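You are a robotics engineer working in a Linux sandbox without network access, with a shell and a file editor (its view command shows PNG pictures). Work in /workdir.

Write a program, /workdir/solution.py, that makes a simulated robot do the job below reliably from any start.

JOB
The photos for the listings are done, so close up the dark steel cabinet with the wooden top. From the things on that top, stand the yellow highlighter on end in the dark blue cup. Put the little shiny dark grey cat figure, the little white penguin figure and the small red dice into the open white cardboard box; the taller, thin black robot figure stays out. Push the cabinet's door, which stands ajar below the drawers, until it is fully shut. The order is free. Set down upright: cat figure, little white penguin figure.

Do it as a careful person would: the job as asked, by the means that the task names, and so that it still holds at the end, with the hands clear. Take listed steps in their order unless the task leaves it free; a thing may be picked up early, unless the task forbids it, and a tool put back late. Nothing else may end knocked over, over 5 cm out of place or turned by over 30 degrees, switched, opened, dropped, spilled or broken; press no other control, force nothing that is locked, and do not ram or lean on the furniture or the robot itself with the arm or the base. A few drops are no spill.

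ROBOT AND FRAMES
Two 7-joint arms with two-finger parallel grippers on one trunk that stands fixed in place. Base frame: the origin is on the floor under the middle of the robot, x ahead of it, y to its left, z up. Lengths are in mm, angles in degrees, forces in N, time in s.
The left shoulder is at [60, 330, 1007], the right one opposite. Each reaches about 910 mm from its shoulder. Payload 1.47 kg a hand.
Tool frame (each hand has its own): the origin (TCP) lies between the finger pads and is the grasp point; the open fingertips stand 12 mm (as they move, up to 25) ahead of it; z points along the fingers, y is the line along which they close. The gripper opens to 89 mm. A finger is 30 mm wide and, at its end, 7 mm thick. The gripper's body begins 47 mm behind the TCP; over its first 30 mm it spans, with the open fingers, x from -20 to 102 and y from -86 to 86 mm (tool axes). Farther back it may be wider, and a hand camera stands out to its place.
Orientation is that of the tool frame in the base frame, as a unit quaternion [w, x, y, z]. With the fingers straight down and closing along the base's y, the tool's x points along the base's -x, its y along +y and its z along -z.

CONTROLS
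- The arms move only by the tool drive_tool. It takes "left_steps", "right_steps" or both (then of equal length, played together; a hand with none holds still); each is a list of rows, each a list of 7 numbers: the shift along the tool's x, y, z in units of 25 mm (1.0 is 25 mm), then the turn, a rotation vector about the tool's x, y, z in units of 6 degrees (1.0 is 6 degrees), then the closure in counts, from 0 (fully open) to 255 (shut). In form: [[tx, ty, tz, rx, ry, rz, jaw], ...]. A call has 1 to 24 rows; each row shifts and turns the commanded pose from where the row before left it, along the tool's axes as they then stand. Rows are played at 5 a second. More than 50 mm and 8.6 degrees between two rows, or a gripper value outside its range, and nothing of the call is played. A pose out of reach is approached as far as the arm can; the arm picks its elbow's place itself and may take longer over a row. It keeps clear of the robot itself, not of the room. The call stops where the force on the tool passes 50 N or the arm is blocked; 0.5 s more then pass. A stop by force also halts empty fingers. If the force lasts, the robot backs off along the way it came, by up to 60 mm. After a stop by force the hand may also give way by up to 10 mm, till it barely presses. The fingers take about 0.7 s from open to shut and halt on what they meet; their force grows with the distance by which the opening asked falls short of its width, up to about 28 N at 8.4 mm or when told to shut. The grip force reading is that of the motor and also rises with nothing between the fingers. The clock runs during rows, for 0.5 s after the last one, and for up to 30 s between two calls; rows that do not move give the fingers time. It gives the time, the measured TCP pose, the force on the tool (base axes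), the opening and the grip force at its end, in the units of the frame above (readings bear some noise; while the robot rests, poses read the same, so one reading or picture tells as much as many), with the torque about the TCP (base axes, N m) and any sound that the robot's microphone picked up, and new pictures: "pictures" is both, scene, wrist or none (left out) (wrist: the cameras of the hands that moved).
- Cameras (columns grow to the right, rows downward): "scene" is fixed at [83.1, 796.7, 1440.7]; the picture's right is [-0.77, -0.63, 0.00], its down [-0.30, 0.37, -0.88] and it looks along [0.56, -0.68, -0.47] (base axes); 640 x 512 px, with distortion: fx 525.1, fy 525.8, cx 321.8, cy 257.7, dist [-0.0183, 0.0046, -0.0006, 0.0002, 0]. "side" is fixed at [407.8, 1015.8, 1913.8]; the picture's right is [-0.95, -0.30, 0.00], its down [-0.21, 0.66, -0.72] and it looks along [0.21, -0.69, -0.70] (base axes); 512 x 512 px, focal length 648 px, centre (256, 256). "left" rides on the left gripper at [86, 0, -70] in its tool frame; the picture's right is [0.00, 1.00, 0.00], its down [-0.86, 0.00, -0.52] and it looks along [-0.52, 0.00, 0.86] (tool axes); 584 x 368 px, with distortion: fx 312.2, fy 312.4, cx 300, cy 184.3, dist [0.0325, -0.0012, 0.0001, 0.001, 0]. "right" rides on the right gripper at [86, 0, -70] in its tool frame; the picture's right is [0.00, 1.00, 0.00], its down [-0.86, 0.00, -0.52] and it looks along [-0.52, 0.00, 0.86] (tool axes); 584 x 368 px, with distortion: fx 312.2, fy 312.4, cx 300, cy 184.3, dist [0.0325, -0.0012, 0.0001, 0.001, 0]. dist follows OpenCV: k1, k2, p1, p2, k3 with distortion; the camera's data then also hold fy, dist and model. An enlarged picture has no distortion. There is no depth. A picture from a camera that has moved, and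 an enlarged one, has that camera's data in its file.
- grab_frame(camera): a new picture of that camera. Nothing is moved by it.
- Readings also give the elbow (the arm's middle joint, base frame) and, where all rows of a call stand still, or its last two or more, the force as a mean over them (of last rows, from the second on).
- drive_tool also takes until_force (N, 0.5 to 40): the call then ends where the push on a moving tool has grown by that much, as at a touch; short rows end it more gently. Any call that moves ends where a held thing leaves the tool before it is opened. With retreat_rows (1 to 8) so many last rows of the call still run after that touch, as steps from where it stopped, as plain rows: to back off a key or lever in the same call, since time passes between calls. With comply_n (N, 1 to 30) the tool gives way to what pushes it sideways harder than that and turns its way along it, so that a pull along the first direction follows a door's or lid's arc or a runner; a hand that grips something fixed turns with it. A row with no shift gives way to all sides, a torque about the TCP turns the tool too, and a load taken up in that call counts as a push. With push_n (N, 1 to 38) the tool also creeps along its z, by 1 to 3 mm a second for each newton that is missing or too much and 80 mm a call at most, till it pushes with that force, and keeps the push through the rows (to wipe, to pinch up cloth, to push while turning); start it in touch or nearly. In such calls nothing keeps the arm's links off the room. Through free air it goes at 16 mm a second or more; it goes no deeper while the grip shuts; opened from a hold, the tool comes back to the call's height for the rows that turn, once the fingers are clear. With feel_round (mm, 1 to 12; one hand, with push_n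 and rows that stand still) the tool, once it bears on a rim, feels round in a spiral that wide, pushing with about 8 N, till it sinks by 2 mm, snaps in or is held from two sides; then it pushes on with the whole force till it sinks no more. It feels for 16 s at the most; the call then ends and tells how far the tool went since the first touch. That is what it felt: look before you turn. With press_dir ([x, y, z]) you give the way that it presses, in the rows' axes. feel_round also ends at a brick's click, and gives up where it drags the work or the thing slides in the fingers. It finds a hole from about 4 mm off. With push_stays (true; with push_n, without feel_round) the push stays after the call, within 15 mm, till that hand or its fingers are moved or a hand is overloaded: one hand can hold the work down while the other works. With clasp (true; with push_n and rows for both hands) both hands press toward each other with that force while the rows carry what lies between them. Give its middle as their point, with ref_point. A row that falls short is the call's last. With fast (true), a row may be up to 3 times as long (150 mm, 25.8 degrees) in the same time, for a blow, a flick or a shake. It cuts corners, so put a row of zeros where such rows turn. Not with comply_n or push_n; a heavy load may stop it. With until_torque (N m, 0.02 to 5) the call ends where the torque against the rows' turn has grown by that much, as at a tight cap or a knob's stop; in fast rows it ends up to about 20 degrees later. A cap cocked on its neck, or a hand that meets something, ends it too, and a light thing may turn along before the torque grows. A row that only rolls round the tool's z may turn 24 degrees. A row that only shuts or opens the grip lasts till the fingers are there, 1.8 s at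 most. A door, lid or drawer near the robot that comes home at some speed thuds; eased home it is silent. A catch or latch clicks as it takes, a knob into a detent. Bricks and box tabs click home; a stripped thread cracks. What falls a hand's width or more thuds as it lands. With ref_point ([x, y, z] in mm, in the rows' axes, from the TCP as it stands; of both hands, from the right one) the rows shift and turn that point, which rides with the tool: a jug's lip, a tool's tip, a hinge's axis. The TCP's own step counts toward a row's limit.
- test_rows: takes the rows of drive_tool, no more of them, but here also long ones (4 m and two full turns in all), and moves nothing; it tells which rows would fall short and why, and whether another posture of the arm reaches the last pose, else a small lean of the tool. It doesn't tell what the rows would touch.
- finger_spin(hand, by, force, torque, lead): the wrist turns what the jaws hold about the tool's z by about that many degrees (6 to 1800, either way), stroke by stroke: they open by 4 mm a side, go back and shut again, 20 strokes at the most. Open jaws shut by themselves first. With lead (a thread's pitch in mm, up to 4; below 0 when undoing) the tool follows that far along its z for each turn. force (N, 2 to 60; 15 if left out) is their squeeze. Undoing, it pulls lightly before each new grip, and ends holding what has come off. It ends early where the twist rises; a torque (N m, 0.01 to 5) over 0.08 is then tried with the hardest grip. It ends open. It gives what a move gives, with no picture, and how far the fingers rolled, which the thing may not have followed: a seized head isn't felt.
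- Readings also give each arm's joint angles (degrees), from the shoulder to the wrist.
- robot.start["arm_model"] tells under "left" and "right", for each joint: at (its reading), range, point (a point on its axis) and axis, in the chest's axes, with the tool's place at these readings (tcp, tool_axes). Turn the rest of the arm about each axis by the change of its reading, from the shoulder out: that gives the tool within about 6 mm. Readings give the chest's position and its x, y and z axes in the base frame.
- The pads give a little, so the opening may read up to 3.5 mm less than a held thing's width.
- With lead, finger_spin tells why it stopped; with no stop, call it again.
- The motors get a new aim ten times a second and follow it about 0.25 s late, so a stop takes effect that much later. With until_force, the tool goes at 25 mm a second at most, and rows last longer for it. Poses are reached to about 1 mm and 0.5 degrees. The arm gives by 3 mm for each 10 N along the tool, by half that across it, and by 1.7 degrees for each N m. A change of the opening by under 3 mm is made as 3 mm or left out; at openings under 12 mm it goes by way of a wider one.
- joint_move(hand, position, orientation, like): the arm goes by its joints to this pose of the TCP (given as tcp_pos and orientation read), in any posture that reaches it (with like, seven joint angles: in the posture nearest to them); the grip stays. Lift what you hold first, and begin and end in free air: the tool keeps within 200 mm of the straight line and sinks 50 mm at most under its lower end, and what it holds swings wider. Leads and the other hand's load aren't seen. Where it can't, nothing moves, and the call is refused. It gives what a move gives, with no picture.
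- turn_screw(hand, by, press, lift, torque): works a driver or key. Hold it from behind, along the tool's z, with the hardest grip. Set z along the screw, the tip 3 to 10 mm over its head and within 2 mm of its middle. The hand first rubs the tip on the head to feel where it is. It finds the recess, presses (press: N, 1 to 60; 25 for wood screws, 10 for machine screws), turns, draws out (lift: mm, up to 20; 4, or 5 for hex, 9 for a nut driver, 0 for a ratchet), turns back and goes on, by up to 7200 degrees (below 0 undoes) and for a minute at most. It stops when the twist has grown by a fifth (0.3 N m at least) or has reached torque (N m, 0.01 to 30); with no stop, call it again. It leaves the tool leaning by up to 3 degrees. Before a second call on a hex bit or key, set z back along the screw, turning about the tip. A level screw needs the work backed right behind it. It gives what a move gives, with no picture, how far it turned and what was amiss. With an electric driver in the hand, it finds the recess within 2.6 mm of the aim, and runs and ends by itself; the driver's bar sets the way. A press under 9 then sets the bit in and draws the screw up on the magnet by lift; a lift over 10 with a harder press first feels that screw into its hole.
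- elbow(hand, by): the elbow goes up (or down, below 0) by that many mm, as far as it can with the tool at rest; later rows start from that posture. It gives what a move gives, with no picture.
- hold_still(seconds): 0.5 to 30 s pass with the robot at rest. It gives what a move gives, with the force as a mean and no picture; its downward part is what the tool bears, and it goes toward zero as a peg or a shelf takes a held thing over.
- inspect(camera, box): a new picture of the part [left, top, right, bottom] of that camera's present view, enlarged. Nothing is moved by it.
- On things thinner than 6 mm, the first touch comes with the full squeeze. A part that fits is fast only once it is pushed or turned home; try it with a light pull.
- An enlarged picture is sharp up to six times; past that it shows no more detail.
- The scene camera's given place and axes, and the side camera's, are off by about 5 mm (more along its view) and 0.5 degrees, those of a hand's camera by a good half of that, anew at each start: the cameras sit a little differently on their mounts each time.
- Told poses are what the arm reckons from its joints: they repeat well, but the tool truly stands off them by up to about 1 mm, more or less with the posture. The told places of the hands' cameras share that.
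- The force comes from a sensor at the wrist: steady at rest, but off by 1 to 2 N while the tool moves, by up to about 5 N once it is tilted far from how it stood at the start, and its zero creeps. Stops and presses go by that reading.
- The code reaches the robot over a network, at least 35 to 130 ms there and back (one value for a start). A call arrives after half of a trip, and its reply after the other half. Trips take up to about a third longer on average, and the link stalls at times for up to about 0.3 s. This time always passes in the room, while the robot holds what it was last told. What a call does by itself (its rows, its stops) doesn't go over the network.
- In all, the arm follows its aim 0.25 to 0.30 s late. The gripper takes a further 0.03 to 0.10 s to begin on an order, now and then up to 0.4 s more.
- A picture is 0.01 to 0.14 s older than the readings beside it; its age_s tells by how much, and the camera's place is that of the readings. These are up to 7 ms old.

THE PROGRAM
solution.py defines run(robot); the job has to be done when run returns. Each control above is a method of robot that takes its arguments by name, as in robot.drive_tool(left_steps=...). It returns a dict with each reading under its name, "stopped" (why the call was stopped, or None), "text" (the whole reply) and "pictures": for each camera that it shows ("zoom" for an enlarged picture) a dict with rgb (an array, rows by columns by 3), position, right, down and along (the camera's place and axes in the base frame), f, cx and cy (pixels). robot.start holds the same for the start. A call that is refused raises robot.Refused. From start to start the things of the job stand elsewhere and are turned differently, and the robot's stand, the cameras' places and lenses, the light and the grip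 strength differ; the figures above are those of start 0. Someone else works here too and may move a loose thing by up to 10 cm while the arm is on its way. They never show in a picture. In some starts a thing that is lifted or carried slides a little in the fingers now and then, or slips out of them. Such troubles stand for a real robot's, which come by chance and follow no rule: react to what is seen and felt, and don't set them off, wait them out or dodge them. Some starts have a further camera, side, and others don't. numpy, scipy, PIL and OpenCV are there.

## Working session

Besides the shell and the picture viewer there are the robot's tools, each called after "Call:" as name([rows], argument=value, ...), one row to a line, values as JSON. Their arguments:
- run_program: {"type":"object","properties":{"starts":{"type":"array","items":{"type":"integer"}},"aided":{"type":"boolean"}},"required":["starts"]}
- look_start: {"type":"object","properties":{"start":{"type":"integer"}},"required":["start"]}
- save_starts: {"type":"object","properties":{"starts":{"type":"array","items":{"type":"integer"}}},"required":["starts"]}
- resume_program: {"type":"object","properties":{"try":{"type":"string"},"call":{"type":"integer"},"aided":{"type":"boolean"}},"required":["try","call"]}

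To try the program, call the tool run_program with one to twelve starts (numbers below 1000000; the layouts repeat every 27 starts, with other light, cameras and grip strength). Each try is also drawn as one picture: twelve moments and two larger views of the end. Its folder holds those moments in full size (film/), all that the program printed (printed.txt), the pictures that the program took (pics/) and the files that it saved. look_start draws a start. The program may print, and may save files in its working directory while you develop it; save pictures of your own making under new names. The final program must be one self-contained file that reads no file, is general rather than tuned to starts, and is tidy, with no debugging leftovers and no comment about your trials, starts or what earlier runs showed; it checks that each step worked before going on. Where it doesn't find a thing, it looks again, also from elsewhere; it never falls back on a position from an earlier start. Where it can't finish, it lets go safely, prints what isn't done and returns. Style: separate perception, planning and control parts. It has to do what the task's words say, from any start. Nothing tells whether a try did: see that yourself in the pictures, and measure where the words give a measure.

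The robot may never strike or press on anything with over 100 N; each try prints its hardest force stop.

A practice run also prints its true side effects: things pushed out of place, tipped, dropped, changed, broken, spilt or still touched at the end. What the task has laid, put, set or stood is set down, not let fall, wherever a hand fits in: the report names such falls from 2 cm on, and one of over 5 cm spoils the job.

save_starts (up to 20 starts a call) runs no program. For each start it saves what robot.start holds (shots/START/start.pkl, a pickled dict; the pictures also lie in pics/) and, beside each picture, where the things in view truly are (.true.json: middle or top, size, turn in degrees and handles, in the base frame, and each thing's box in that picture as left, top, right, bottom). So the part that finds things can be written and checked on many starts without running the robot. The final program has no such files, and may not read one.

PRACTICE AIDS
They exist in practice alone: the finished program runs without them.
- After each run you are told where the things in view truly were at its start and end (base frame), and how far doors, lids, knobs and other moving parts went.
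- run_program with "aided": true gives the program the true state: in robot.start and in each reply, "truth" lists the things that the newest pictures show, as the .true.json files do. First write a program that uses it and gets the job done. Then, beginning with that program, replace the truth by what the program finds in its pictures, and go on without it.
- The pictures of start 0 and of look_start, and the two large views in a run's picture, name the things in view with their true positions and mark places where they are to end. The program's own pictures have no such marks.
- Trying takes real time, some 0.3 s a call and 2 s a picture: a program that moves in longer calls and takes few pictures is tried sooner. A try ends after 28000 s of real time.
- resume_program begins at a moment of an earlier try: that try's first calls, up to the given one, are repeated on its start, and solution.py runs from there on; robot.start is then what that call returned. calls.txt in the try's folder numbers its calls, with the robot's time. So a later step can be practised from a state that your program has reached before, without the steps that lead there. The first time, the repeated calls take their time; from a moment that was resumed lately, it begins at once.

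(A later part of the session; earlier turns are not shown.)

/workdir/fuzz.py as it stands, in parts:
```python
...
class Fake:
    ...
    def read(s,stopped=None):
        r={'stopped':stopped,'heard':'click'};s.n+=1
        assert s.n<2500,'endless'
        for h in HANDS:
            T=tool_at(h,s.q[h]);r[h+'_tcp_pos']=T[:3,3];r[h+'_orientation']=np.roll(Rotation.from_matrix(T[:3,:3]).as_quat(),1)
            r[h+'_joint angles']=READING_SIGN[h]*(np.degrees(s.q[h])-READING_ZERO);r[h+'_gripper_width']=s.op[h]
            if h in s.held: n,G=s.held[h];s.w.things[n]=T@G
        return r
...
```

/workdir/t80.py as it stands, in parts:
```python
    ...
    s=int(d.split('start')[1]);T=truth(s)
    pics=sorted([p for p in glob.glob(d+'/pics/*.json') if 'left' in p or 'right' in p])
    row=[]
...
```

```bash
cd /workdir && sed -n '130,420p' src/50_job.py
```

```text
            raise Setback(f"the {move.name} is not in the hand")

    def descend(self, hand, way, stops, name):
        """Go down the way from stop to stop, looking each time whether the named thing is still there.

        Returns the way, shifted to where the thing was seen from the upper stops.
        """
        world = self.world
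        for stop in stops:
            self.rig.reach(hand, [way[stop]], pace=5, until_force=self.GUARD)
            before, seen = world.things[name], tracked(name, [self.eyes.view(hand)], world)
            is_high = stop >= len(way) - 2
            if seen is None or displacement(name, before, seen) > (25 if is_high else 9):
                raise Setback(f"the {name} is not where it was")
            if is_high:
                world.things[name] = seen
                if displacement(name, before, seen) > 7:
                    raise Drift(f"the {name} is a little off")
                way = moved(way, middle(name, seen) - middle(name, before))
        return way

    def pick(self, move):
        rig, hand, name = self.rig, move.hand, move.name
        take = select(move.takes, self.travel(hand, move.takes.high))
        way = take.way
        try:
            rig.set_opening(hand, take.opening)
            way = self.descend(hand, way, [4, 3, 2, 1], name)
            rig.reach(hand, way[:1], pace=4, until_force=self.GUARD)
            rig.set_opening(hand, 0)
            way = safe_lift(self.world, move, take, way)
            self.world.forget(name)
            self.world.held = name
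            rig.loads[hand] = placed(np.linalg.inv(move.grip), SHAPES[name].spheres)
        finally:
            rig.withdraw(hand, way)
        if not rig.holds_something(hand):
            self.missed[name].append(move.grip)
        self.check_grip(move)

    def set_down(self, move, rests):
        """Set the held thing down at its goal, or at one of the rests on the top if any are given."""
        rig, world, hand, name = self.rig, self.world, move.hand, move.name
        puts = plan_puts(world, move, rig.opening(hand) + 9, rests)
        put = select(puts, self.travel(hand, puts.high))
        self.check_grip(move)
        way = put.way
        try:
            if rests:
                rig.reach(hand, way[:1:-1], pace=5, until_force=self.GUARD)
            else:
                way = self.descend(hand, way, [4, 3], GOALS[name])
            rig.follow(hand, [way[1]], pace=5, until_force=4)
            rig.touch(hand, moved(way[0], -1.5 * UP), force=4, pace=1.2)
            self.check_grip(move)
            rig.set_opening(hand, put.opening)
            rig.loads[hand] = world.held = None
            world.things[name] = moved(put.thing, (way[0] - put.way[0])[:3, 3])
        finally:
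            rig.withdraw(hand, way)

    def place(self, move):
        """Set the held thing down as planned, or if that keeps failing on a free spot of the top."""
        hand, name, has_moved = move.hand, move.name, False
        for attempt in range(7):
            try:
                if attempt > 4:
                    return self.set_down(move, upright_rests(self.world, name) + lying_rests(self.world, name))
                if has_moved:
                    self.find_container(hand, GOALS[name])
                return self.set_down(move, [] if move.rest is None else [move.rest])
            except Setback as setback:
                self.check_grip(move)
                has_moved = not isinstance(setback, Drift)
        raise Setback(f"there is no place for the {name}")

    def let_go(self):
        """Leave the hands empty. What one still holds is lowered till it rests on something."""
        rig = self.rig
        for hand in HANDS:
            above = rig.pose(hand)
            if rig.holds_something(hand) and rig.touch(hand, moved(above, (TOP - above[2, 3]) * UP), force=4, pace=3):
                rig.set_opening(hand, rig.opening(hand) + 14)
                rig.withdraw(hand, above[None])
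            rig.loads[hand] = self.world.held = None

    def slide(self, slide):
        """Push a small thing along, or draw the box by a wall, and see where it has got to."""
        rig, world, hand, name = self.rig, self.world, slide.hand, slide.name
        self.travel(hand, [slide.posture])
        rig.set_opening(hand, slide.opening)
        _, end, start, above = self.descend(hand, slide.way[::-1], [3], name)
        things = world.slid(name, slide.travel).things
        if name == BOX and self.box_home is None:
            self.box_home = world.things[BOX][:3, 3]
        world.forget(name)
        self.is_stale = True
        try:
            rig.reach(hand, [start], pace=4, until_force=self.GUARD)
            rig.set_opening(hand, 0)
            rig.reach(hand, [end], pace=4, until_force=1.5 * self.GUARD)
        finally:
            rig.set_opening(hand, slide.opening)
            rig.follow(hand, [moved(rig.pose(hand), (above - start)[:3, 3])], pace=11)
        if name == BOX:
            world.things, self.is_stale = things, False
            self.look_into_box(hand)

    def box_is_away(self):
        """Whether the box has been drawn from its place, and not been seen back there."""
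        if self.box_home is None:
            return False
        return BOX in self.world.missing() or norm(self.world.things[BOX][:3, 3] - self.box_home) > 32

    def put_box_back(self):
        world = self.world
        for _ in range(3):
            try:
                if self.box_is_away() and BOX in world.missing():
                    self.survey(thorough=True)
                if self.box_is_away() and BOX in world.things and (slide := plan_haul_to(world, self.box_home)):
                    self.slide(slide)
            except Setback as setback:
                print(f"Looking again, since {setback}")
                world.forget(BOX)

    def advance(self, name, thorough):
        """Bring the thing one move nearer to its goal, and look at the outcome. Returns whether there is a way on."""
        world, goal, needed = self.world, GOALS[name], {name, CUP, BOX}
        if self.is_stale or needed & set(world.missing()):
            self.survey(thorough)
            self.is_stale = False
        if needed & set(world.missing()) or world.is_stowed(name):
            return False
        if name in FIGURES:
            self.examine(name)
            if world.is_stowed(name):
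                return False
        if move := plan_move(world, name, self.missed[name]) or plan_fetch(world, name):
            self.pick(move)
            self.place(move)
            if name in world.contents(goal):
                (self.look_into_cup if goal == CUP else self.look_into_box)(move.hand)
        elif slide := plan_slide(world, name):
            self.slide(slide)
        else:
            print(f"No hand can bring the {name} into the {goal} from where it is")
            return False
        return True

    def stow(self, name, thorough):
        for _ in range(self.MOST_ATTEMPTS):
            try:
                if self.world.is_stowed(name) or not self.advance(name, thorough):
                    return
            except Drift:
                continue
            except Setback as setback:
                print(f"Looking again, since {setback}")
                self.let_go()
                self.world.forget(name)
                self.is_stale = True

    # ---- The door.

    def look_at_door(self):
        """The angle at which the door is seen to stand ajar, or None."""
        views = []
        for spot, distance, slant in self.DOOR_LOOKOUTS:
            views += self.look(self.scout(), apply(self.world.cabinet, spot), distance, slant)
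        return find_door_angle(views, self.world.cabinet)

    def push_door(self):
        """Push the door till it stops. Returns whether it latched, or stopped flush with the cabinet's front."""
        rig, pushes, inward = self.rig, door_pushes(self.world), self.world.cabinet[:3, 0]
        if not pushes:
            raise Setback("no hand reaches the door")
        hand = pushes[0].hand
        pushes = [push for push in pushes if push.hand == hand]
        push = pushes[self.travel(hand, [push.posture for push in pushes])]
        heard_before = len(rig.sounds)
        try:
            rig.reach(hand, push.descent, pace=5, slack=12, until_force=15)
            try:
                rig.reach(hand, push.swing[:-1], pace=5, slack=12, until_force=25)
                stopped = rig.follow(hand, [push.swing[-1], moved(push.swing[-1], 15 * inward)], pace=2, until_force=12)
                gap = (push.swing[-1] - rig.pose(hand))[:3, 3] @ inward
            finally:
                rig.follow(hand, [push.swing[2], push.descent[-1]], pace=20)
        finally:
            rig.withdraw(hand, np.array(push.descent[::-1]))
        return any("click" in sound for sound in rig.sounds[heard_before:]) or (stopped and abs(gap) < 8)

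    def shut_door(self):
        world = self.world
        for _ in range(4):
            try:
                world.door_angle = self.look_at_door() or max(world.door_angle, 8.0)
                if self.push_door():
                    world.door_angle = 0.0
                    self.door_is_shut = self.look_at_door() is None
                if self.door_is_shut:
                    return
            except Setback as setback:
                print(f"Trying the door again, since {setback}")

    # ---- All of it.

    def work(self):
        self.find_furniture()
        for thorough in (False, True, True):
            self.is_stale = True
            for name in self.ORDER:
                self.stow(name, thorough)
            self.put_box_back()
        self.shut_door()
        for hand in HANDS:
            self.park(hand)

    def undone(self):
        faults = {f"the {name} is not in the {goal} as asked": not (self.world and self.world.is_stowed(name))
                  for name, goal in GOALS.items()}
        faults["the box is not back in its place"] = self.box_is_away()
        faults["the door is not shut"] = not self.door_is_shut
        return [fault for fault, is_so in faults.items() if is_so]


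def run(robot):
    job = Job(robot)
    try:
        job.work()
    except Setback as setback:
        print(f"Stopped, since {setback}")
    print("Not done: " + "; ".join(job.undone()) if job.undone() else "All done.")
```

Call:
run_program(starts=[429,430,431,432,433,434,435,436,437,438,439,440])

```text
start 429: the program ran to its end; ended at 391 s after 270 calls; force stops 0; side effects: none; picture: runs/041_start429/film.png
truly, at the start (base frame, mm): highlighter middle [844.0, 65.0, 937.0], turned -91.0 degrees; pen cup top [747.0, 31.0, 934.0], turned 36.0 degrees; little cat figure middle [626.0, -106.0, 955.0], turned 11.0 degrees; open white box top [868.0, 244.0, 933.0], turned 123.0 degrees; little penguin figure middle [588.0, -141.0, 950.0], turned 86.0 degrees; dice middle [665.0, 189.0, 939.0], turned -156.0 degrees; second cabinet door middle [434.0, -171.0, 382.0], turned to 25.0 degrees (shut 0.0, open 110.0); light tent button middle [497.0, -235.0, 1130.0], slid to -0.0 (shut 0.0, open 2.0); turntable button middle [560.0, -415.0, 988.0], slid to -0.0 (shut 0.0, open 2.0); turntable plate middle [655.0, -415.0, 1020.0], turned to -0.0 degrees (shut 0.0, open 360.0)
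truly, at the end (base frame, mm): highlighter middle [756.0, 46.0, 983.0], turned -79.0 degrees; pen cup top [747.0, 31.0, 934.0], turned 36.0 degrees; little cat figure middle [886.0, 216.0, 958.0], turned 13.0 degrees; open white box top [868.0, 244.0, 933.0], turned 123.0 degrees; little penguin figure middle [840.0, 266.0, 953.0], turned -133.0 degrees; dice middle [879.0, 256.0, 942.0], turned -178.0 degrees; second cabinet door middle [569.0, -197.0, 382.0], turned to -0.0 degrees (shut 0.0, open 110.0)
truly, parts that move: second cabinet door turns from 0 (shut) to 110 (open) degrees: 25 at the start, -0 to 25 on the way, -0 at the end; light tent button slides from 0 (shut) to 2 (open) mm: -0 at the start, -0 to -0 on the way, -0 at the end; turntable button slides from 0 (shut) to 2 (open) mm: -0 at the start, -0 to -0 on the way, -0 at the end; turntable plate turns from 0 (shut) to 360 (open) degrees: -0 at the start, -0 to -0 on the way, -0 at the end; third cabinet shallow drawer slides from 0 (shut) to 320 (open) mm: 0 at the start, 0 to 0 on the way, 0 at the end; second cabinet shallow drawer slides from 0 (shut) to 320 (open) mm: 0 at the start, 0 to 0 on the way, 0 at the end; second cabinet tool drawer slides from 0 (shut) to 320 (open) mm: 0 at the start, 0 to 0 on the way, 0 at the end; second cabinet lowest drawer slides from 0 (shut) to 320 (open) mm: 0 at the start, 0 to 0 on the way, 0 at the end
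All done.

start 430: the program ran to its end; ended at 369 s after 258 calls; force stops 0; side effects: none; picture: runs/041_start430/film.png
truly, at the start (base frame, mm): highlighter middle [374.0, 619.0, 937.0], turned 48.0 degrees; pen cup top [325.0, 898.0, 934.0], turned -78.0 degrees; little cat figure middle [590.0, 648.0, 955.0], turned 95.0 degrees; open white box top [452.0, 747.0, 933.0], turned 127.0 degrees; little penguin figure middle [434.0, 619.0, 950.0], turned 106.0 degrees; dice middle [258.0, 829.0, 939.0], turned -129.0 degrees; second cabinet door middle [393.0, 363.0, 382.0], turned to 25.0 degrees (shut 0.0, open 110.0); light tent button middle [483.0, 362.0, 1130.0], slid to -0.0 (shut 0.0, open 2.0); open box middle [452.0, 747.0, 960.0], turned 127.0 degrees; turntable plate middle [721.0, 346.0, 1020.0], turned to -0.0 degrees (shut 0.0, open 360.0)
truly, at the end (base frame, mm): highlighter middle [337.0, 904.0, 982.0], turned -147.0 degrees; pen cup top [325.0, 898.0, 934.0], turned -78.0 degrees; little cat figure middle [433.0, 737.0, 958.0], turned 77.0 degrees; open white box top [452.0, 747.0, 933.0], turned 127.0 degrees; little penguin figure middle [428.0, 780.0, 953.0], turned 160.0 degrees; dice middle [478.0, 728.0, 942.0], turned -178.0 degrees; second cabinet door middle [506.0, 440.0, 382.0], turned to -0.0 degrees (shut 0.0, open 110.0); light tent button middle [483.0, 362.0, 1130.0], slid to -0.0 (shut 0.0, open 2.0); open box middle [452.0, 747.0, 960.0], turned 127.0 degrees
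truly, parts that move: second cabinet door turns from 0 (shut) to 110 (open) degrees: 25 at the start, -0 to 25 on the way, -0 at the end; light tent button slides from 0 (shut) to 2 (open) mm: -0 at the start, -0 to -0 on the way, -0 at the end; turntable plate turns from 0 (shut) to 360 (open) degrees: -0 at the start, -0 to -0 on the way, -0 at the end; third cabinet shallow drawer slides from 0 (shut) to 320 (open) mm: 0 at the start, 0 to 0 on the way, 0 at the end; second cabinet shallow drawer slides from 0 (shut) to 320 (open) mm: 0 at the start, 0 to 0 on the way, 0 at the end; second cabinet tool drawer slides from 0 (shut) to 320 (open) mm: 0 at the start, 0 to 0 on the way, 0 at the end; second cabinet lowest drawer slides from 0 (shut) to 320 (open) mm: 0 at the start, 0 to 0 on the way, 0 at the end; third cabinet tool drawer slides from 0 (shut) to 320 (open) mm: 0 at the start, 0 to 0 on the way, 0 at the end
All done.

start 431: the program ran to its end; ended at 363 s after 243 calls; force stops 0; side effects: none; picture: runs/041_start431/film.png
truly, at the start (base frame, mm): highlighter middle [630.0, -62.0, 937.0], turned 121.0 degrees; pen cup top [598.0, 378.0, 934.0], turned 100.0 degrees; little cat figure middle [695.0, -140.0, 955.0], turned 138.0 degrees; open white box top [777.0, 222.0, 933.0], turned -11.0 degrees; little penguin figure middle [761.0, -159.0, 950.0], turned -12.0 degrees; dice middle [592.0, 72.0, 939.0], turned -45.0 degrees; second cabinet door middle [434.0, -221.0, 382.0], turned to 25.0 degrees (shut 0.0, open 110.0); light tent button middle [497.0, -285.0, 1130.0], slid to -0.0 (shut 0.0, open 2.0)
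truly, at the end (base frame, mm): highlighter middle [598.0, 380.0, 983.0], turned 89.0 degrees; pen cup top [598.0, 378.0, 934.0], turned 100.0 degrees; little cat figure middle [742.0, 248.0, 958.0], turned 170.0 degrees; open white box top [778.0, 223.0, 933.0], turned -11.0 degrees; little penguin figure middle [819.0, 225.0, 953.0], turned 30.0 degrees; dice middle [767.0, 215.0, 942.0], turned -53.0 degrees; second cabinet door middle [569.0, -246.0, 382.0], turned to -0.0 degrees (shut 0.0, open 110.0); light tent button middle [497.0, -285.0, 1130.0], slid to -0.0 (shut 0.0, open 2.0)
truly, parts that move: second cabinet door turns from 0 (shut) to 110 (open) degrees: 25 at the start, -0 to 25 on the way, -0 at the end; light tent button slides from 0 (shut) to 2 (open) mm: -0 at the start, -0 to -0 on the way, -0 at the end; turntable button slides from 0 (shut) to 2 (open) mm: -0 at the start, -0 to -0 on the way, -0 at the end; turntable plate turns from 0 (shut) to 360 (open) degrees: -0 at the start, -0 to -0 on the way, -0 at the end; third cabinet shallow drawer slides from 0 (shut) to 320 (open) mm: 0 at the start, 0 to 0 on the way, 0 at the end; second cabinet shallow drawer slides from 0 (shut) to 320 (open) mm: 0 at the start, 0 to 0 on the way, 0 at the end; second cabinet tool drawer slides from 0 (shut) to 320 (open) mm: 0 at the start, 0 to 0 on the way, 0 at the end; second cabinet lowest drawer slides from 0 (shut) to 320 (open) mm: 0 at the start, 0 to 0 on the way, 0 at the end
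All done.

start 432: the program ran to its end; ended at 333 s after 224 calls; force stops 0; side effects: none; picture: runs/041_start432/film.png
truly, at the start (base frame, mm): highlighter middle [578.0, 32.0, 937.0], turned 84.0 degrees; pen cup top [673.0, 447.0, 934.0], turned 20.0 degrees; little cat figure middle [640.0, -75.0, 955.0], turned -118.0 degrees; open white box top [917.0, 339.0, 933.0], turned -143.0 degrees; little penguin figure middle [746.0, -67.0, 950.0], turned 51.0 degrees; dice middle [694.0, 354.0, 939.0], turned 93.0 degrees; second cabinet door middle [434.0, -121.0, 382.0], turned to 25.0 degrees (shut 0.0, open 110.0); light tent button middle [497.0, -185.0, 1130.0], slid to -0.0 (shut 0.0, open 2.0)
truly, at the end (base frame, mm): highlighter middle [676.0, 460.0, 983.0], turned 77.0 degrees; pen cup top [673.0, 447.0, 934.0], turned 20.0 degrees; little cat figure middle [871.0, 328.0, 958.0], turned -59.0 degrees; open white box top [917.0, 339.0, 933.0], turned -143.0 degrees; little penguin figure middle [929.0, 353.0, 953.0], turned 81.0 degrees; dice middle [910.0, 322.0, 942.0], turned -1.0 degrees; second cabinet door middle [569.0, -147.0, 382.0], turned to -0.0 degrees (shut 0.0, open 110.0)
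truly, parts that move: second cabinet door turns from 0 (shut) to 110 (open) degrees: 25 at the start, -0 to 25 on the way, -0 at the end; light tent button slides from 0 (shut) to 2 (open) mm: -0 at the start, -0 to -0 on the way, -0 at the end; turntable button slides from 0 (shut) to 2 (open) mm: -0 at the start, -0 to -0 on the way, -0 at the end; turntable plate turns from 0 (shut) to 360 (open) degrees: -0 at the start, -0 to -0 on the way, -0 at the end; third cabinet shallow drawer slides from 0 (shut) to 320 (open) mm: 0 at the start, 0 to 0 on the way, 0 at the end; second cabinet shallow drawer slides from 0 (shut) to 320 (open) mm: 0 at the start, 0 to 0 on the way, 0 at the end; second cabinet tool drawer slides from 0 (shut) to 320 (open) mm: 0 at the start, 0 to 0 on the way, 0 at the end; second cabinet lowest drawer slides from 0 (shut) to 320 (open) mm: 0 at the start, 0 to 0 on the way, 0 at the end
All done.

start 433: the program ran to its end; ended at 349 s after 246 calls; force stops 0; side effects: none; picture: runs/041_start433/film.png
truly, at the start (base frame, mm): highlighter middle [686.0, -37.0, 937.0], turned -141.0 degrees; pen cup top [595.0, 149.0, 934.0], turned -107.0 degrees; little cat figure middle [598.0, 12.0, 955.0], turned -135.0 degrees; open white box top [944.0, 197.0, 933.0], turned -180.0 degrees; little penguin figure middle [727.0, -168.0, 950.0], turned -8.0 degrees; dice middle [717.0, 155.0, 939.0], turned -79.0 degrees; second cabinet door middle [434.0, -221.0, 382.0], turned to 25.0 degrees (shut 0.0, open 110.0); brush cup middle [595.0, 149.0, 985.0], turned -107.0 degrees
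truly, at the end (base frame, mm): highlighter middle [594.0, 136.0, 983.0], turned -89.0 degrees; little cat figure middle [944.0, 209.0, 958.0], turned -160.0 degrees; open white box top [945.0, 197.0, 933.0], turned -180.0 degrees; little penguin figure middle [908.0, 216.0, 953.0], turned 29.0 degrees; dice middle [924.0, 176.0, 942.0], turned -14.0 degrees; second cabinet door middle [569.0, -247.0, 382.0], turned to -0.0 degrees (shut 0.0, open 110.0); light tent button middle [497.0, -285.0, 1130.0], slid to -0.0 (shut 0.0, open 2.0)
truly, parts that move: second cabinet door turns from 0 (shut) to 110 (open) degrees: 25 at the start, -0 to 25 on the way, -0 at the end; turntable button slides from 0 (shut) to 2 (open) mm: -0 at the start, -0 to -0 on the way, -0 at the end; turntable plate turns from 0 (shut) to 360 (open) degrees: -0 at the start, -0 to -0 on the way, -0 at the end; third cabinet shallow drawer slides from 0 (shut) to 320 (open) mm: 0 at the start, 0 to 0 on the way, 0 at the end; second cabinet shallow drawer slides from 0 (shut) to 320 (open) mm: 0 at the start, 0 to 0 on the way, 0 at the end; second cabinet tool drawer slides from 0 (shut) to 320 (open) mm: 0 at the start, 0 to 0 on the way, 0 at the end; second cabinet lowest drawer slides from 0 (shut) to 320 (open) mm: 0 at the start, 0 to 0 on the way, 0 at the end; third cabinet tool drawer slides from 0 (shut) to 320 (open) mm: 0 at the start, 0 to 0 on the way, 0 at the end
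Looking again, since the highlighter is not in the hand
All done.

start 434: the program ran to its end; ended at 385 s after 266 calls; force stops 0; side effects: none; picture: runs/041_start434/film.png
truly, at the start (base frame, mm): highlighter middle [345.0, 637.0, 937.0], turned 169.0 degrees; pen cup top [159.0, 675.0, 934.0], turned -171.0 degrees; little cat figure middle [546.0, 473.0, 955.0], turned 74.0 degrees; open white box top [399.0, 817.0, 933.0], turned 99.0 degrees; little penguin figure middle [440.0, 646.0, 950.0], turned -79.0 degrees; dice middle [278.0, 590.0, 939.0], turned -70.0 degrees; second cabinet door middle [357.0, 186.0, 382.0], turned to 25.0 degrees (shut 0.0, open 110.0); light tent button middle [447.0, 186.0, 1130.0], slid to -0.0 (shut 0.0, open 2.0); turntable button middle [619.0, 103.0, 988.0], slid to -0.0 (shut 0.0, open 2.0); turntable plate middle [686.0, 170.0, 1020.0], turned to -0.0 degrees (shut 0.0, open 360.0); photo turntable middle [686.0, 170.0, 975.0], turned -45.0 degrees
truly, at the end (base frame, mm): highlighter middle [145.0, 661.0, 983.0], turned 7.0 degrees; pen cup top [159.0, 675.0, 934.0], turned -171.0 degrees; little cat figure middle [371.0, 815.0, 958.0], turned -9.0 degrees; open white box top [399.0, 817.0, 933.0], turned 99.0 degrees; little penguin figure middle [405.0, 778.0, 953.0], turned -132.0 degrees; dice middle [393.0, 847.0, 942.0], turned -125.0 degrees; second cabinet door middle [470.0, 263.0, 382.0], turned to -0.0 degrees (shut 0.0, open 110.0); brush cup middle [159.0, 675.0, 985.0], turned -171.0 degrees; third cabinet shallow drawer middle [119.0, 817.0, 813.0], slid to 0.0 (shut 0.0, open 320.0); little robot figure middle [211.0, 920.0, 968.0], turned -135.0 degrees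; open box middle [399.0, 817.0, 960.0], turned 99.0 degrees
truly, parts that move: second cabinet door turns from 0 (shut) to 110 (open) degrees: 25 at the start, -0 to 25 on the way, -0 at the end; light tent button slides from 0 (shut) to 2 (open) mm: -0 at the start, -0 to -0 on the way, -0 at the end; turntable button slides from 0 (shut) to 2 (open) mm: -0 at the start, -0 to -0 on the way, -0 at the end; turntable plate turns from 0 (shut) to 360 (open) degrees: -0 at the start, -0 to -0 on the way, -0 at the end; third cabinet shallow drawer slides from 0 (shut) to 320 (open) mm: 0 at the start, 0 to 0 on the way, 0 at the end; second cabinet shallow drawer slides from 0 (shut) to 320 (open) mm: 0 at the start, 0 to 0 on the way, 0 at the end; third cabinet tool drawer slides from 0 (shut) to 320 (open) mm: 0 at the start, 0 to 0 on the way, 0 at the end; second cabinet tool drawer slides from 0 (shut) to 320 (open) mm: 0 at the start, 0 to 0 on the way, 0 at the end
All done.

start 435: the program ran to its end; ended at 412 s after 277 calls; force stops 0; side effects: none; picture: runs/041_start435/film.png
truly, at the start (base frame, mm): highlighter middle [477.0, 639.0, 937.0], turned 37.0 degrees; pen cup top [294.0, 870.0, 934.0], turned 126.0 degrees; little cat figure middle [619.0, 612.0, 955.0], turned 48.0 degrees; open white box top [390.0, 760.0, 933.0], turned 52.0 degrees; little penguin figure middle [558.0, 550.0, 950.0], turned -87.0 degrees; dice middle [348.0, 584.0, 939.0], turned 32.0 degrees; second cabinet door middle [393.0, 292.0, 382.0], turned to 25.0 degrees (shut 0.0, open 110.0); light tent button middle [483.0, 292.0, 1130.0], slid to -0.0 (shut 0.0, open 2.0); turntable button middle [654.0, 209.0, 988.0], slid to -0.0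 (shut 0.0, open 2.0)
truly, at the end (base frame, mm): highlighter middle [282.0, 877.0, 983.0], turned -32.0 degrees; pen cup top [294.0, 870.0, 934.0], turned 125.0 degrees; little cat figure middle [363.0, 714.0, 958.0], turned 87.0 degrees; open white box top [389.0, 760.0, 933.0], turned 52.0 degrees; little penguin figure middle [387.0, 786.0, 953.0], turned 139.0 degrees; dice middle [404.0, 748.0, 942.0], turned -38.0 degrees; second cabinet door middle [506.0, 369.0, 382.0], turned to -0.0 degrees (shut 0.0, open 110.0); open box middle [389.0, 760.0, 960.0], turned 52.0 degrees; brush cup middle [294.0, 870.0, 985.0], turned 125.0 degrees
truly, parts that move: second cabinet door turns from 0 (shut) to 110 (open) degrees: 25 at the start, -0 to 25 on the way, -0 at the end; light tent button slides from 0 (shut) to 2 (open) mm: -0 at the start, -0 to -0 on the way, -0 at the end; turntable button slides from 0 (shut) to 2 (open) mm: -0 at the start, -0 to -0 on the way, -0 at the end; turntable plate turns from 0 (shut) to 360 (open) degrees: -0 at the start, -0 to -0 on the way, -0 at the end; third cabinet shallow drawer slides from 0 (shut) to 320 (open) mm: 0 at the start, 0 to 0 on the way, 0 at the end; second cabinet shallow drawer slides from 0 (shut) to 320 (open) mm: 0 at the start, 0 to 0 on the way, 0 at the end; second cabinet tool drawer slides from 0 (shut) to 320 (open) mm: 0 at the start, 0 to 0 on the way, 0 at the end; second cabinet lowest drawer slides from 0 (shut) to 320 (open) mm: 0 at the start, 0 to 0 on the way, 0 at the end
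All done.

start 436: the program ran to its end; ended at 505 s after 359 calls; force stops 0; side effects: none; picture: runs/041_start436/film.png
truly, at the start (base frame, mm): highlighter middle [643.0, -29.0, 937.0], turned -165.0 degrees; pen cup top [847.0, 296.0, 934.0], turned -103.0 degrees; little cat figure middle [724.0, -124.0, 955.0], turned 22.0 degrees; open white box top [812.0, 109.0, 933.0], turned 169.0 degrees; little penguin figure middle [616.0, -128.0, 950.0], turned -11.0 degrees; dice middle [682.0, 294.0, 939.0], turned 170.0 degrees; second cabinet door middle [484.0, -171.0, 382.0], turned to 25.0 degrees (shut 0.0, open 110.0); light tent button middle [547.0, -235.0, 1130.0], slid to -0.0 (shut 0.0, open 2.0); turntable button middle [610.0, -415.0, 988.0], slid to -0.0 (shut 0.0, open 2.0)
truly, at the end (base frame, mm): highlighter middle [850.0, 294.0, 983.0], turned 50.0 degrees; little cat figure middle [792.0, 138.0, 958.0], turned -60.0 degrees; open white box top [814.0, 111.0, 933.0], turned 168.0 degrees; little penguin figure middle [828.0, 122.0, 953.0], turned 26.0 degrees; dice middle [791.0, 99.0, 942.0], turned 131.0 degrees; second cabinet door middle [619.0, -197.0, 382.0], turned to -0.0 degrees (shut 0.0, open 110.0)
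truly, parts that move: second cabinet door turns from 0 (shut) to 110 (open) degrees: 25 at the start, -0 to 25 on the way, -0 at the end; light tent button slides from 0 (shut) to 2 (open) mm: -0 at the start, -0 to -0 on the way, -0 at the end; turntable button slides from 0 (shut) to 2 (open) mm: -0 at the start, -0 to -0 on the way, -0 at the end; turntable plate turns from 0 (shut) to 360 (open) degrees: -0 at the start, -0 to -0 on the way, -0 at the end; third cabinet shallow drawer slides from 0 (shut) to 320 (open) mm: 0 at the start, 0 to 0 on the way, 0 at the end; second cabinet shallow drawer slides from 0 (shut) to 320 (open) mm: 0 at the start, 0 to 0 on the way, 0 at the end; second cabinet tool drawer slides from 0 (shut) to 320 (open) mm: 0 at the start, 0 to 0 on the way, 0 at the end; second cabinet lowest drawer slides from 0 (shut) to 320 (open) mm: 0 at the start, 0 to 0 on the way, 0 at the end
Looking again, since the cat figure is not in the hand
Looking again, since the cat figure is not in the hand
All done.

start 437: the program ran to its end; ended at 422 s after 284 calls; force stops 0; side effects: none; picture: runs/041_start437/film.png
truly, at the start (base frame, mm): highlighter middle [406.0, 635.0, 937.0], turned 30.0 degrees; pen cup top [267.0, 703.0, 934.0], turned 25.0 degrees; little cat figure middle [499.0, 682.0, 955.0], turned -40.0 degrees; open white box top [316.0, 883.0, 933.0], turned 111.0 degrees; little penguin figure middle [415.0, 436.0, 950.0], turned 89.0 degrees; dice middle [371.0, 726.0, 939.0], turned 111.0 degrees; second cabinet door middle [357.0, 257.0, 382.0], turned to 25.0 degrees (shut 0.0, open 110.0); light tent button middle [448.0, 257.0, 1130.0], slid to -0.0 (shut 0.0, open 2.0)
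truly, at the end (base frame, mm): highlighter middle [253.0, 702.0, 982.0], turned -36.0 degrees; little cat figure middle [342.0, 843.0, 958.0], turned 62.0 degrees; open white box top [316.0, 885.0, 933.0], turned 111.0 degrees; little penguin figure middle [299.0, 868.0, 953.0], turned 104.0 degrees; dice middle [339.0, 895.0, 942.0], turned 95.0 degrees; second cabinet door middle [470.0, 334.0, 382.0], turned to -0.0 degrees (shut 0.0, open 110.0); brush cup middle [267.0, 703.0, 985.0], turned 25.0 degrees
truly, parts that move: second cabinet door turns from 0 (shut) to 110 (open) degrees: 25 at the start, -0 to 25 on the way, -0 at the end; light tent button slides from 0 (shut) to 2 (open) mm: -0 at the start, -0 to -0 on the way, -0 at the end; third cabinet shallow drawer slides from 0 (shut) to 320 (open) mm: 0 at the start, 0 to 0 on the way, 0 at the end; second cabinet shallow drawer slides from 0 (shut) to 320 (open) mm: 0 at the start, 0 to 0 on the way, 0 at the end; second cabinet tool drawer slides from 0 (shut) to 320 (open) mm: 0 at the start, 0 to 0 on the way, 0 at the end; second cabinet lowest drawer slides from 0 (shut) to 320 (open) mm: 0 at the start, 0 to 0 on the way, 0 at the end; third cabinet tool drawer slides from 0 (shut) to 320 (open) mm: 0 at the start, 0 to 0 on the way, 0 at the end; third cabinet lowest drawer slides from 0 (shut) to 320 (open) mm: 0 at the start, 0 to 0 on the way, 0 at the end
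All done.

start 438: the program ran to its end; ended at 516 s after 347 calls; force stops 0; side effects: none; picture: runs/041_start438/film.png
truly, at the start (base frame, mm): highlighter middle [583.0, -244.0, 937.0], turned -86.0 degrees; pen cup top [850.0, -77.0, 934.0], turned -158.0 degrees; little cat figure middle [754.0, -365.0, 955.0], turned 47.0 degrees; open white box top [804.0, 89.0, 933.0], turned 86.0 degrees; little penguin figure middle [647.0, -284.0, 950.0], turned -132.0 degrees; dice middle [712.0, -92.0, 939.0], turned -55.0 degrees; second cabinet door middle [434.0, -421.0, 382.0], turned to 25.0 degrees (shut 0.0, open 110.0); light tent button middle [497.0, -485.0, 1130.0], slid to -0.0 (shut 0.0, open 2.0); open box middle [804.0, 89.0, 960.0], turned 86.0 degrees; turntable button middle [560.0, -665.0, 988.0], slid to -0.0 (shut 0.0, open 2.0); brush cup middle [850.0, -77.0, 985.0], turned -158.0 degrees; turntable plate middle [655.0, -665.0, 1020.0], turned to -0.0 degrees (shut 0.0, open 360.0); little robot figure middle [850.0, 201.0, 968.0], turned -180.0 degrees; photo turntable middle [655.0, -665.0, 975.0], turned -90.0 degrees; third cabinet shallow drawer middle [713.0, 193.0, 813.0], slid to 0.0 (shut 0.0, open 320.0)
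truly, at the end (base frame, mm): highlighter middle [843.0, -77.0, 978.0], turned -144.0 degrees; little cat figure middle [789.0, 51.0, 958.0], turned 101.0 degrees; open white box top [804.0, 89.0, 933.0], turned 86.0 degrees; little penguin figure middle [825.0, 62.0, 953.0], turned -95.0 degrees; dice middle [810.0, 100.0, 942.0], turned -2.0 degrees; second cabinet door middle [569.0, -446.0, 382.0], turned to -0.0 degrees (shut 0.0, open 110.0)
truly, parts that move: second cabinet door turns from 0 (shut) to 110 (open) degrees: 25 at the start, -0 to 25 on the way, -0 at the end; light tent button slides from 0 (shut) to 2 (open) mm: -0 at the start, -0 to -0 on the way, -0 at the end; turntable button slides from 0 (shut) to 2 (open) mm: -0 at the start, -0 to -0 on the way, -0 at the end; turntable plate turns from 0 (shut) to 360 (open) degrees: -0 at the start, -0 to -0 on the way, -0 at the end; third cabinet shallow drawer slides from 0 (shut) to 320 (open) mm: 0 at the start, 0 to 0 on the way, 0 at the end; second cabinet shallow drawer slides from 0 (shut) to 320 (open) mm: 0 at the start, 0 to 0 on the way, 0 at the end; second cabinet tool drawer slides from 0 (shut) to 320 (open) mm: 0 at the start, 0 to 0 on the way, 0 at the end; second cabinet lowest drawer slides from 0 (shut) to 320 (open) mm: 0 at the start, 0 to 0 on the way, 0 at the end
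All done.

start 439: the program ran to its end; ended at 395 s after 287 calls; force stops 0; side effects: none; picture: runs/041_start439/film.png
truly, at the start (base frame, mm): highlighter middle [647.0, -155.0, 937.0], turned 1.0 degrees; pen cup top [665.0, 218.0, 934.0], turned -76.0 degrees; little cat figure middle [702.0, -5.0, 955.0], turned -137.0 degrees; open white box top [902.0, 187.0, 933.0], turned 115.0 degrees; little penguin figure middle [769.0, -167.0, 950.0], turned -99.0 degrees; dice middle [766.0, 174.0, 939.0], turned -56.0 degrees; second cabinet door middle [434.0, -221.0, 382.0], turned to 25.0 degrees (shut 0.0, open 110.0); light tent button middle [497.0, -285.0, 1130.0], slid to -0.0 (shut 0.0, open 2.0)
truly, at the end (base frame, mm): highlighter middle [666.0, 220.0, 983.0], turned -60.0 degrees; little cat figure middle [865.0, 216.0, 958.0], turned -80.0 degrees; open white box top [902.0, 187.0, 933.0], turned 115.0 degrees; little penguin figure middle [904.0, 226.0, 953.0], turned -50.0 degrees; dice middle [904.0, 182.0, 942.0], turned -117.0 degrees; second cabinet door middle [569.0, -247.0, 382.0], turned to -0.0 degrees (shut 0.0, open 110.0)
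truly, parts that move: second cabinet door turns from 0 (shut) to 110 (open) degrees: 25 at the start, -0 to 25 on the way, -0 at the end; light tent button slides from 0 (shut) to 2 (open) mm: -0 at the start, -0 to -0 on the way, -0 at the end; turntable button slides from 0 (shut) to 2 (open) mm: -0 at the start, -0 to -0 on the way, -0 at the end; turntable plate turns from 0 (shut) to 360 (open) degrees: -0 at the start, -0 to -0 on the way, -0 at the end; third cabinet shallow drawer slides from 0 (shut) to 320 (open) mm: 0 at the start, 0 to 0 on the way, 0 at the end; second cabinet shallow drawer slides from 0 (shut) to 320 (open) mm: 0 at the start, 0 to 0 on the way, 0 at the end; second cabinet tool drawer slides from 0 (shut) to 320 (open) mm: 0 at the start, 0 to 0 on the way, 0 at the end; second cabinet lowest drawer slides from 0 (shut) to 320 (open) mm: 0 at the start, 0 to 0 on the way, 0 at the end
Looking again, since the highlighter is not in the hand
Looking again, since the highlighter is not in the hand
All done.

start 440: the program ran to its end; ended at 381 s after 257 calls; force stops 0; side effects: none; picture: runs/041_start440/film.png
truly, at the start (base frame, mm): highlighter middle [552.0, -250.0, 937.0], turned -49.0 degrees; pen cup top [636.0, 187.0, 934.0], turned 128.0 degrees; little cat figure middle [656.0, -150.0, 955.0], turned -174.0 degrees; open white box top [849.0, 5.0, 933.0], turned 146.0 degrees; little penguin figure middle [651.0, -322.0, 950.0], turned 151.0 degrees; dice middle [535.0, 81.0, 939.0], turned 103.0 degrees; second cabinet door middle [384.0, -371.0, 382.0], turned to 25.0 degrees (shut 0.0, open 110.0); light tent button middle [447.0, -435.0, 1130.0], slid to -0.0 (shut 0.0, open 2.0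); brush cup middle [636.0, 187.0, 985.0], turned 128.0 degrees
truly, at the end (base frame, mm): highlighter middle [646.0, 191.0, 981.0], turned -129.0 degrees; little cat figure middle [802.0, 9.0, 958.0], turned -164.0 degrees; open white box top [849.0, 5.0, 933.0], turned 146.0 degrees; little penguin figure middle [855.0, 1.0, 953.0], turned -146.0 degrees; dice middle [835.0, 38.0, 942.0], turned 84.0 degrees; second cabinet door middle [519.0, -397.0, 382.0], turned to -0.0 degrees (shut 0.0, open 110.0); light tent button middle [447.0, -435.0, 1130.0], slid to -0.0 (shut 0.0, open 2.0)
truly, parts that move: second cabinet door turns from 0 (shut) to 110 (open) degrees: 25 at the start, -0 to 25 on the way, -0 at the end; light tent button slides from 0 (shut) to 2 (open) mm: -0 at the start, -0 to -0 on the way, -0 at the end; turntable button slides from 0 (shut) to 2 (open) mm: -0 at the start, -0 to -0 on the way, -0 at the end; turntable plate turns from 0 (shut) to 360 (open) degrees: -0 at the start, -0 to -0 on the way, -0 at the end; third cabinet shallow drawer slides from 0 (shut) to 320 (open) mm: 0 at the start, 0 to 0 on the way, 0 at the end; second cabinet shallow drawer slides from 0 (shut) to 320 (open) mm: 0 at the start, 0 to 0 on the way, 0 at the end; second cabinet tool drawer slides from 0 (shut) to 320 (open) mm: 0 at the start, 0 to 0 on the way, 0 at the end; second cabinet lowest drawer slides from 0 (shut) to 320 (open) mm: 0 at the start, 0 to 0 on the way, 0 at the end
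All done.
```

```bash
cd /workdir && cmp solution.py final_c.py && cmp solution.py runs/041_start440/solution.py && echo same-file && python3 - <<'EOF'
s=open('t80.py').read()
s=s.replace("    pics=sorted(","    T.setdefault('cup',(np.array([294.,870.,1010.]),0))\n    pics=sorted(")
open('t81.py','w').write(s)
EOF
python3 t81.py m81.png 041 && echo ok; grep -H . runs/039_*/printed.txt runs/040_*/printed.txt runs/041_*/printed.txt | grep -v "All done"
```

```text
same-file
ok
runs/039_start401/printed.txt:Looking again, since the penguin figure is not in the hand
runs/039_start414/printed.txt:Looking again, since the highlighter is not where it was
runs/041_start433/printed.txt:Looking again, since the highlighter is not in the hand
runs/041_start436/printed.txt:Looking again, since the cat figure is not in the hand
runs/041_start436/printed.txt:Looking again, since the cat figure is not in the hand
runs/041_start439/printed.txt:Looking again, since the highlighter is not in the hand
runs/041_start439/printed.txt:Looking again, since the highlighter is not in the hand
```

View /workdir/m81.png

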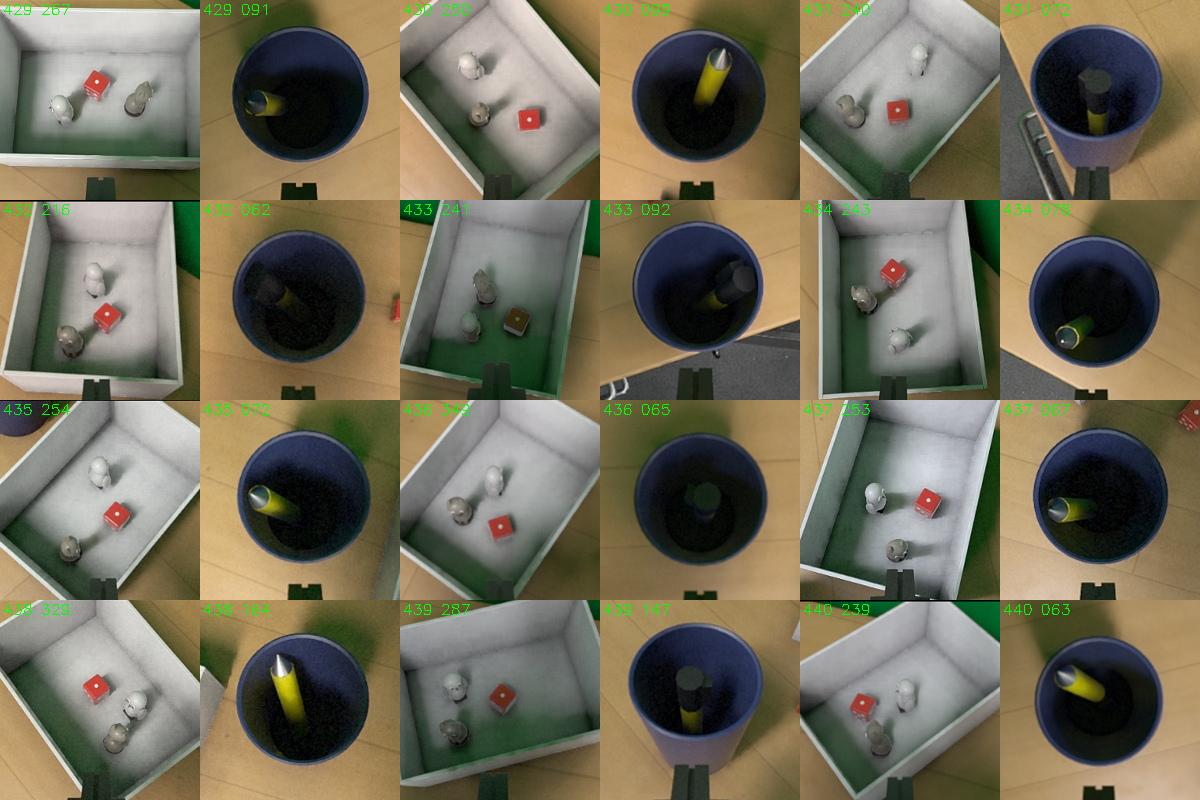

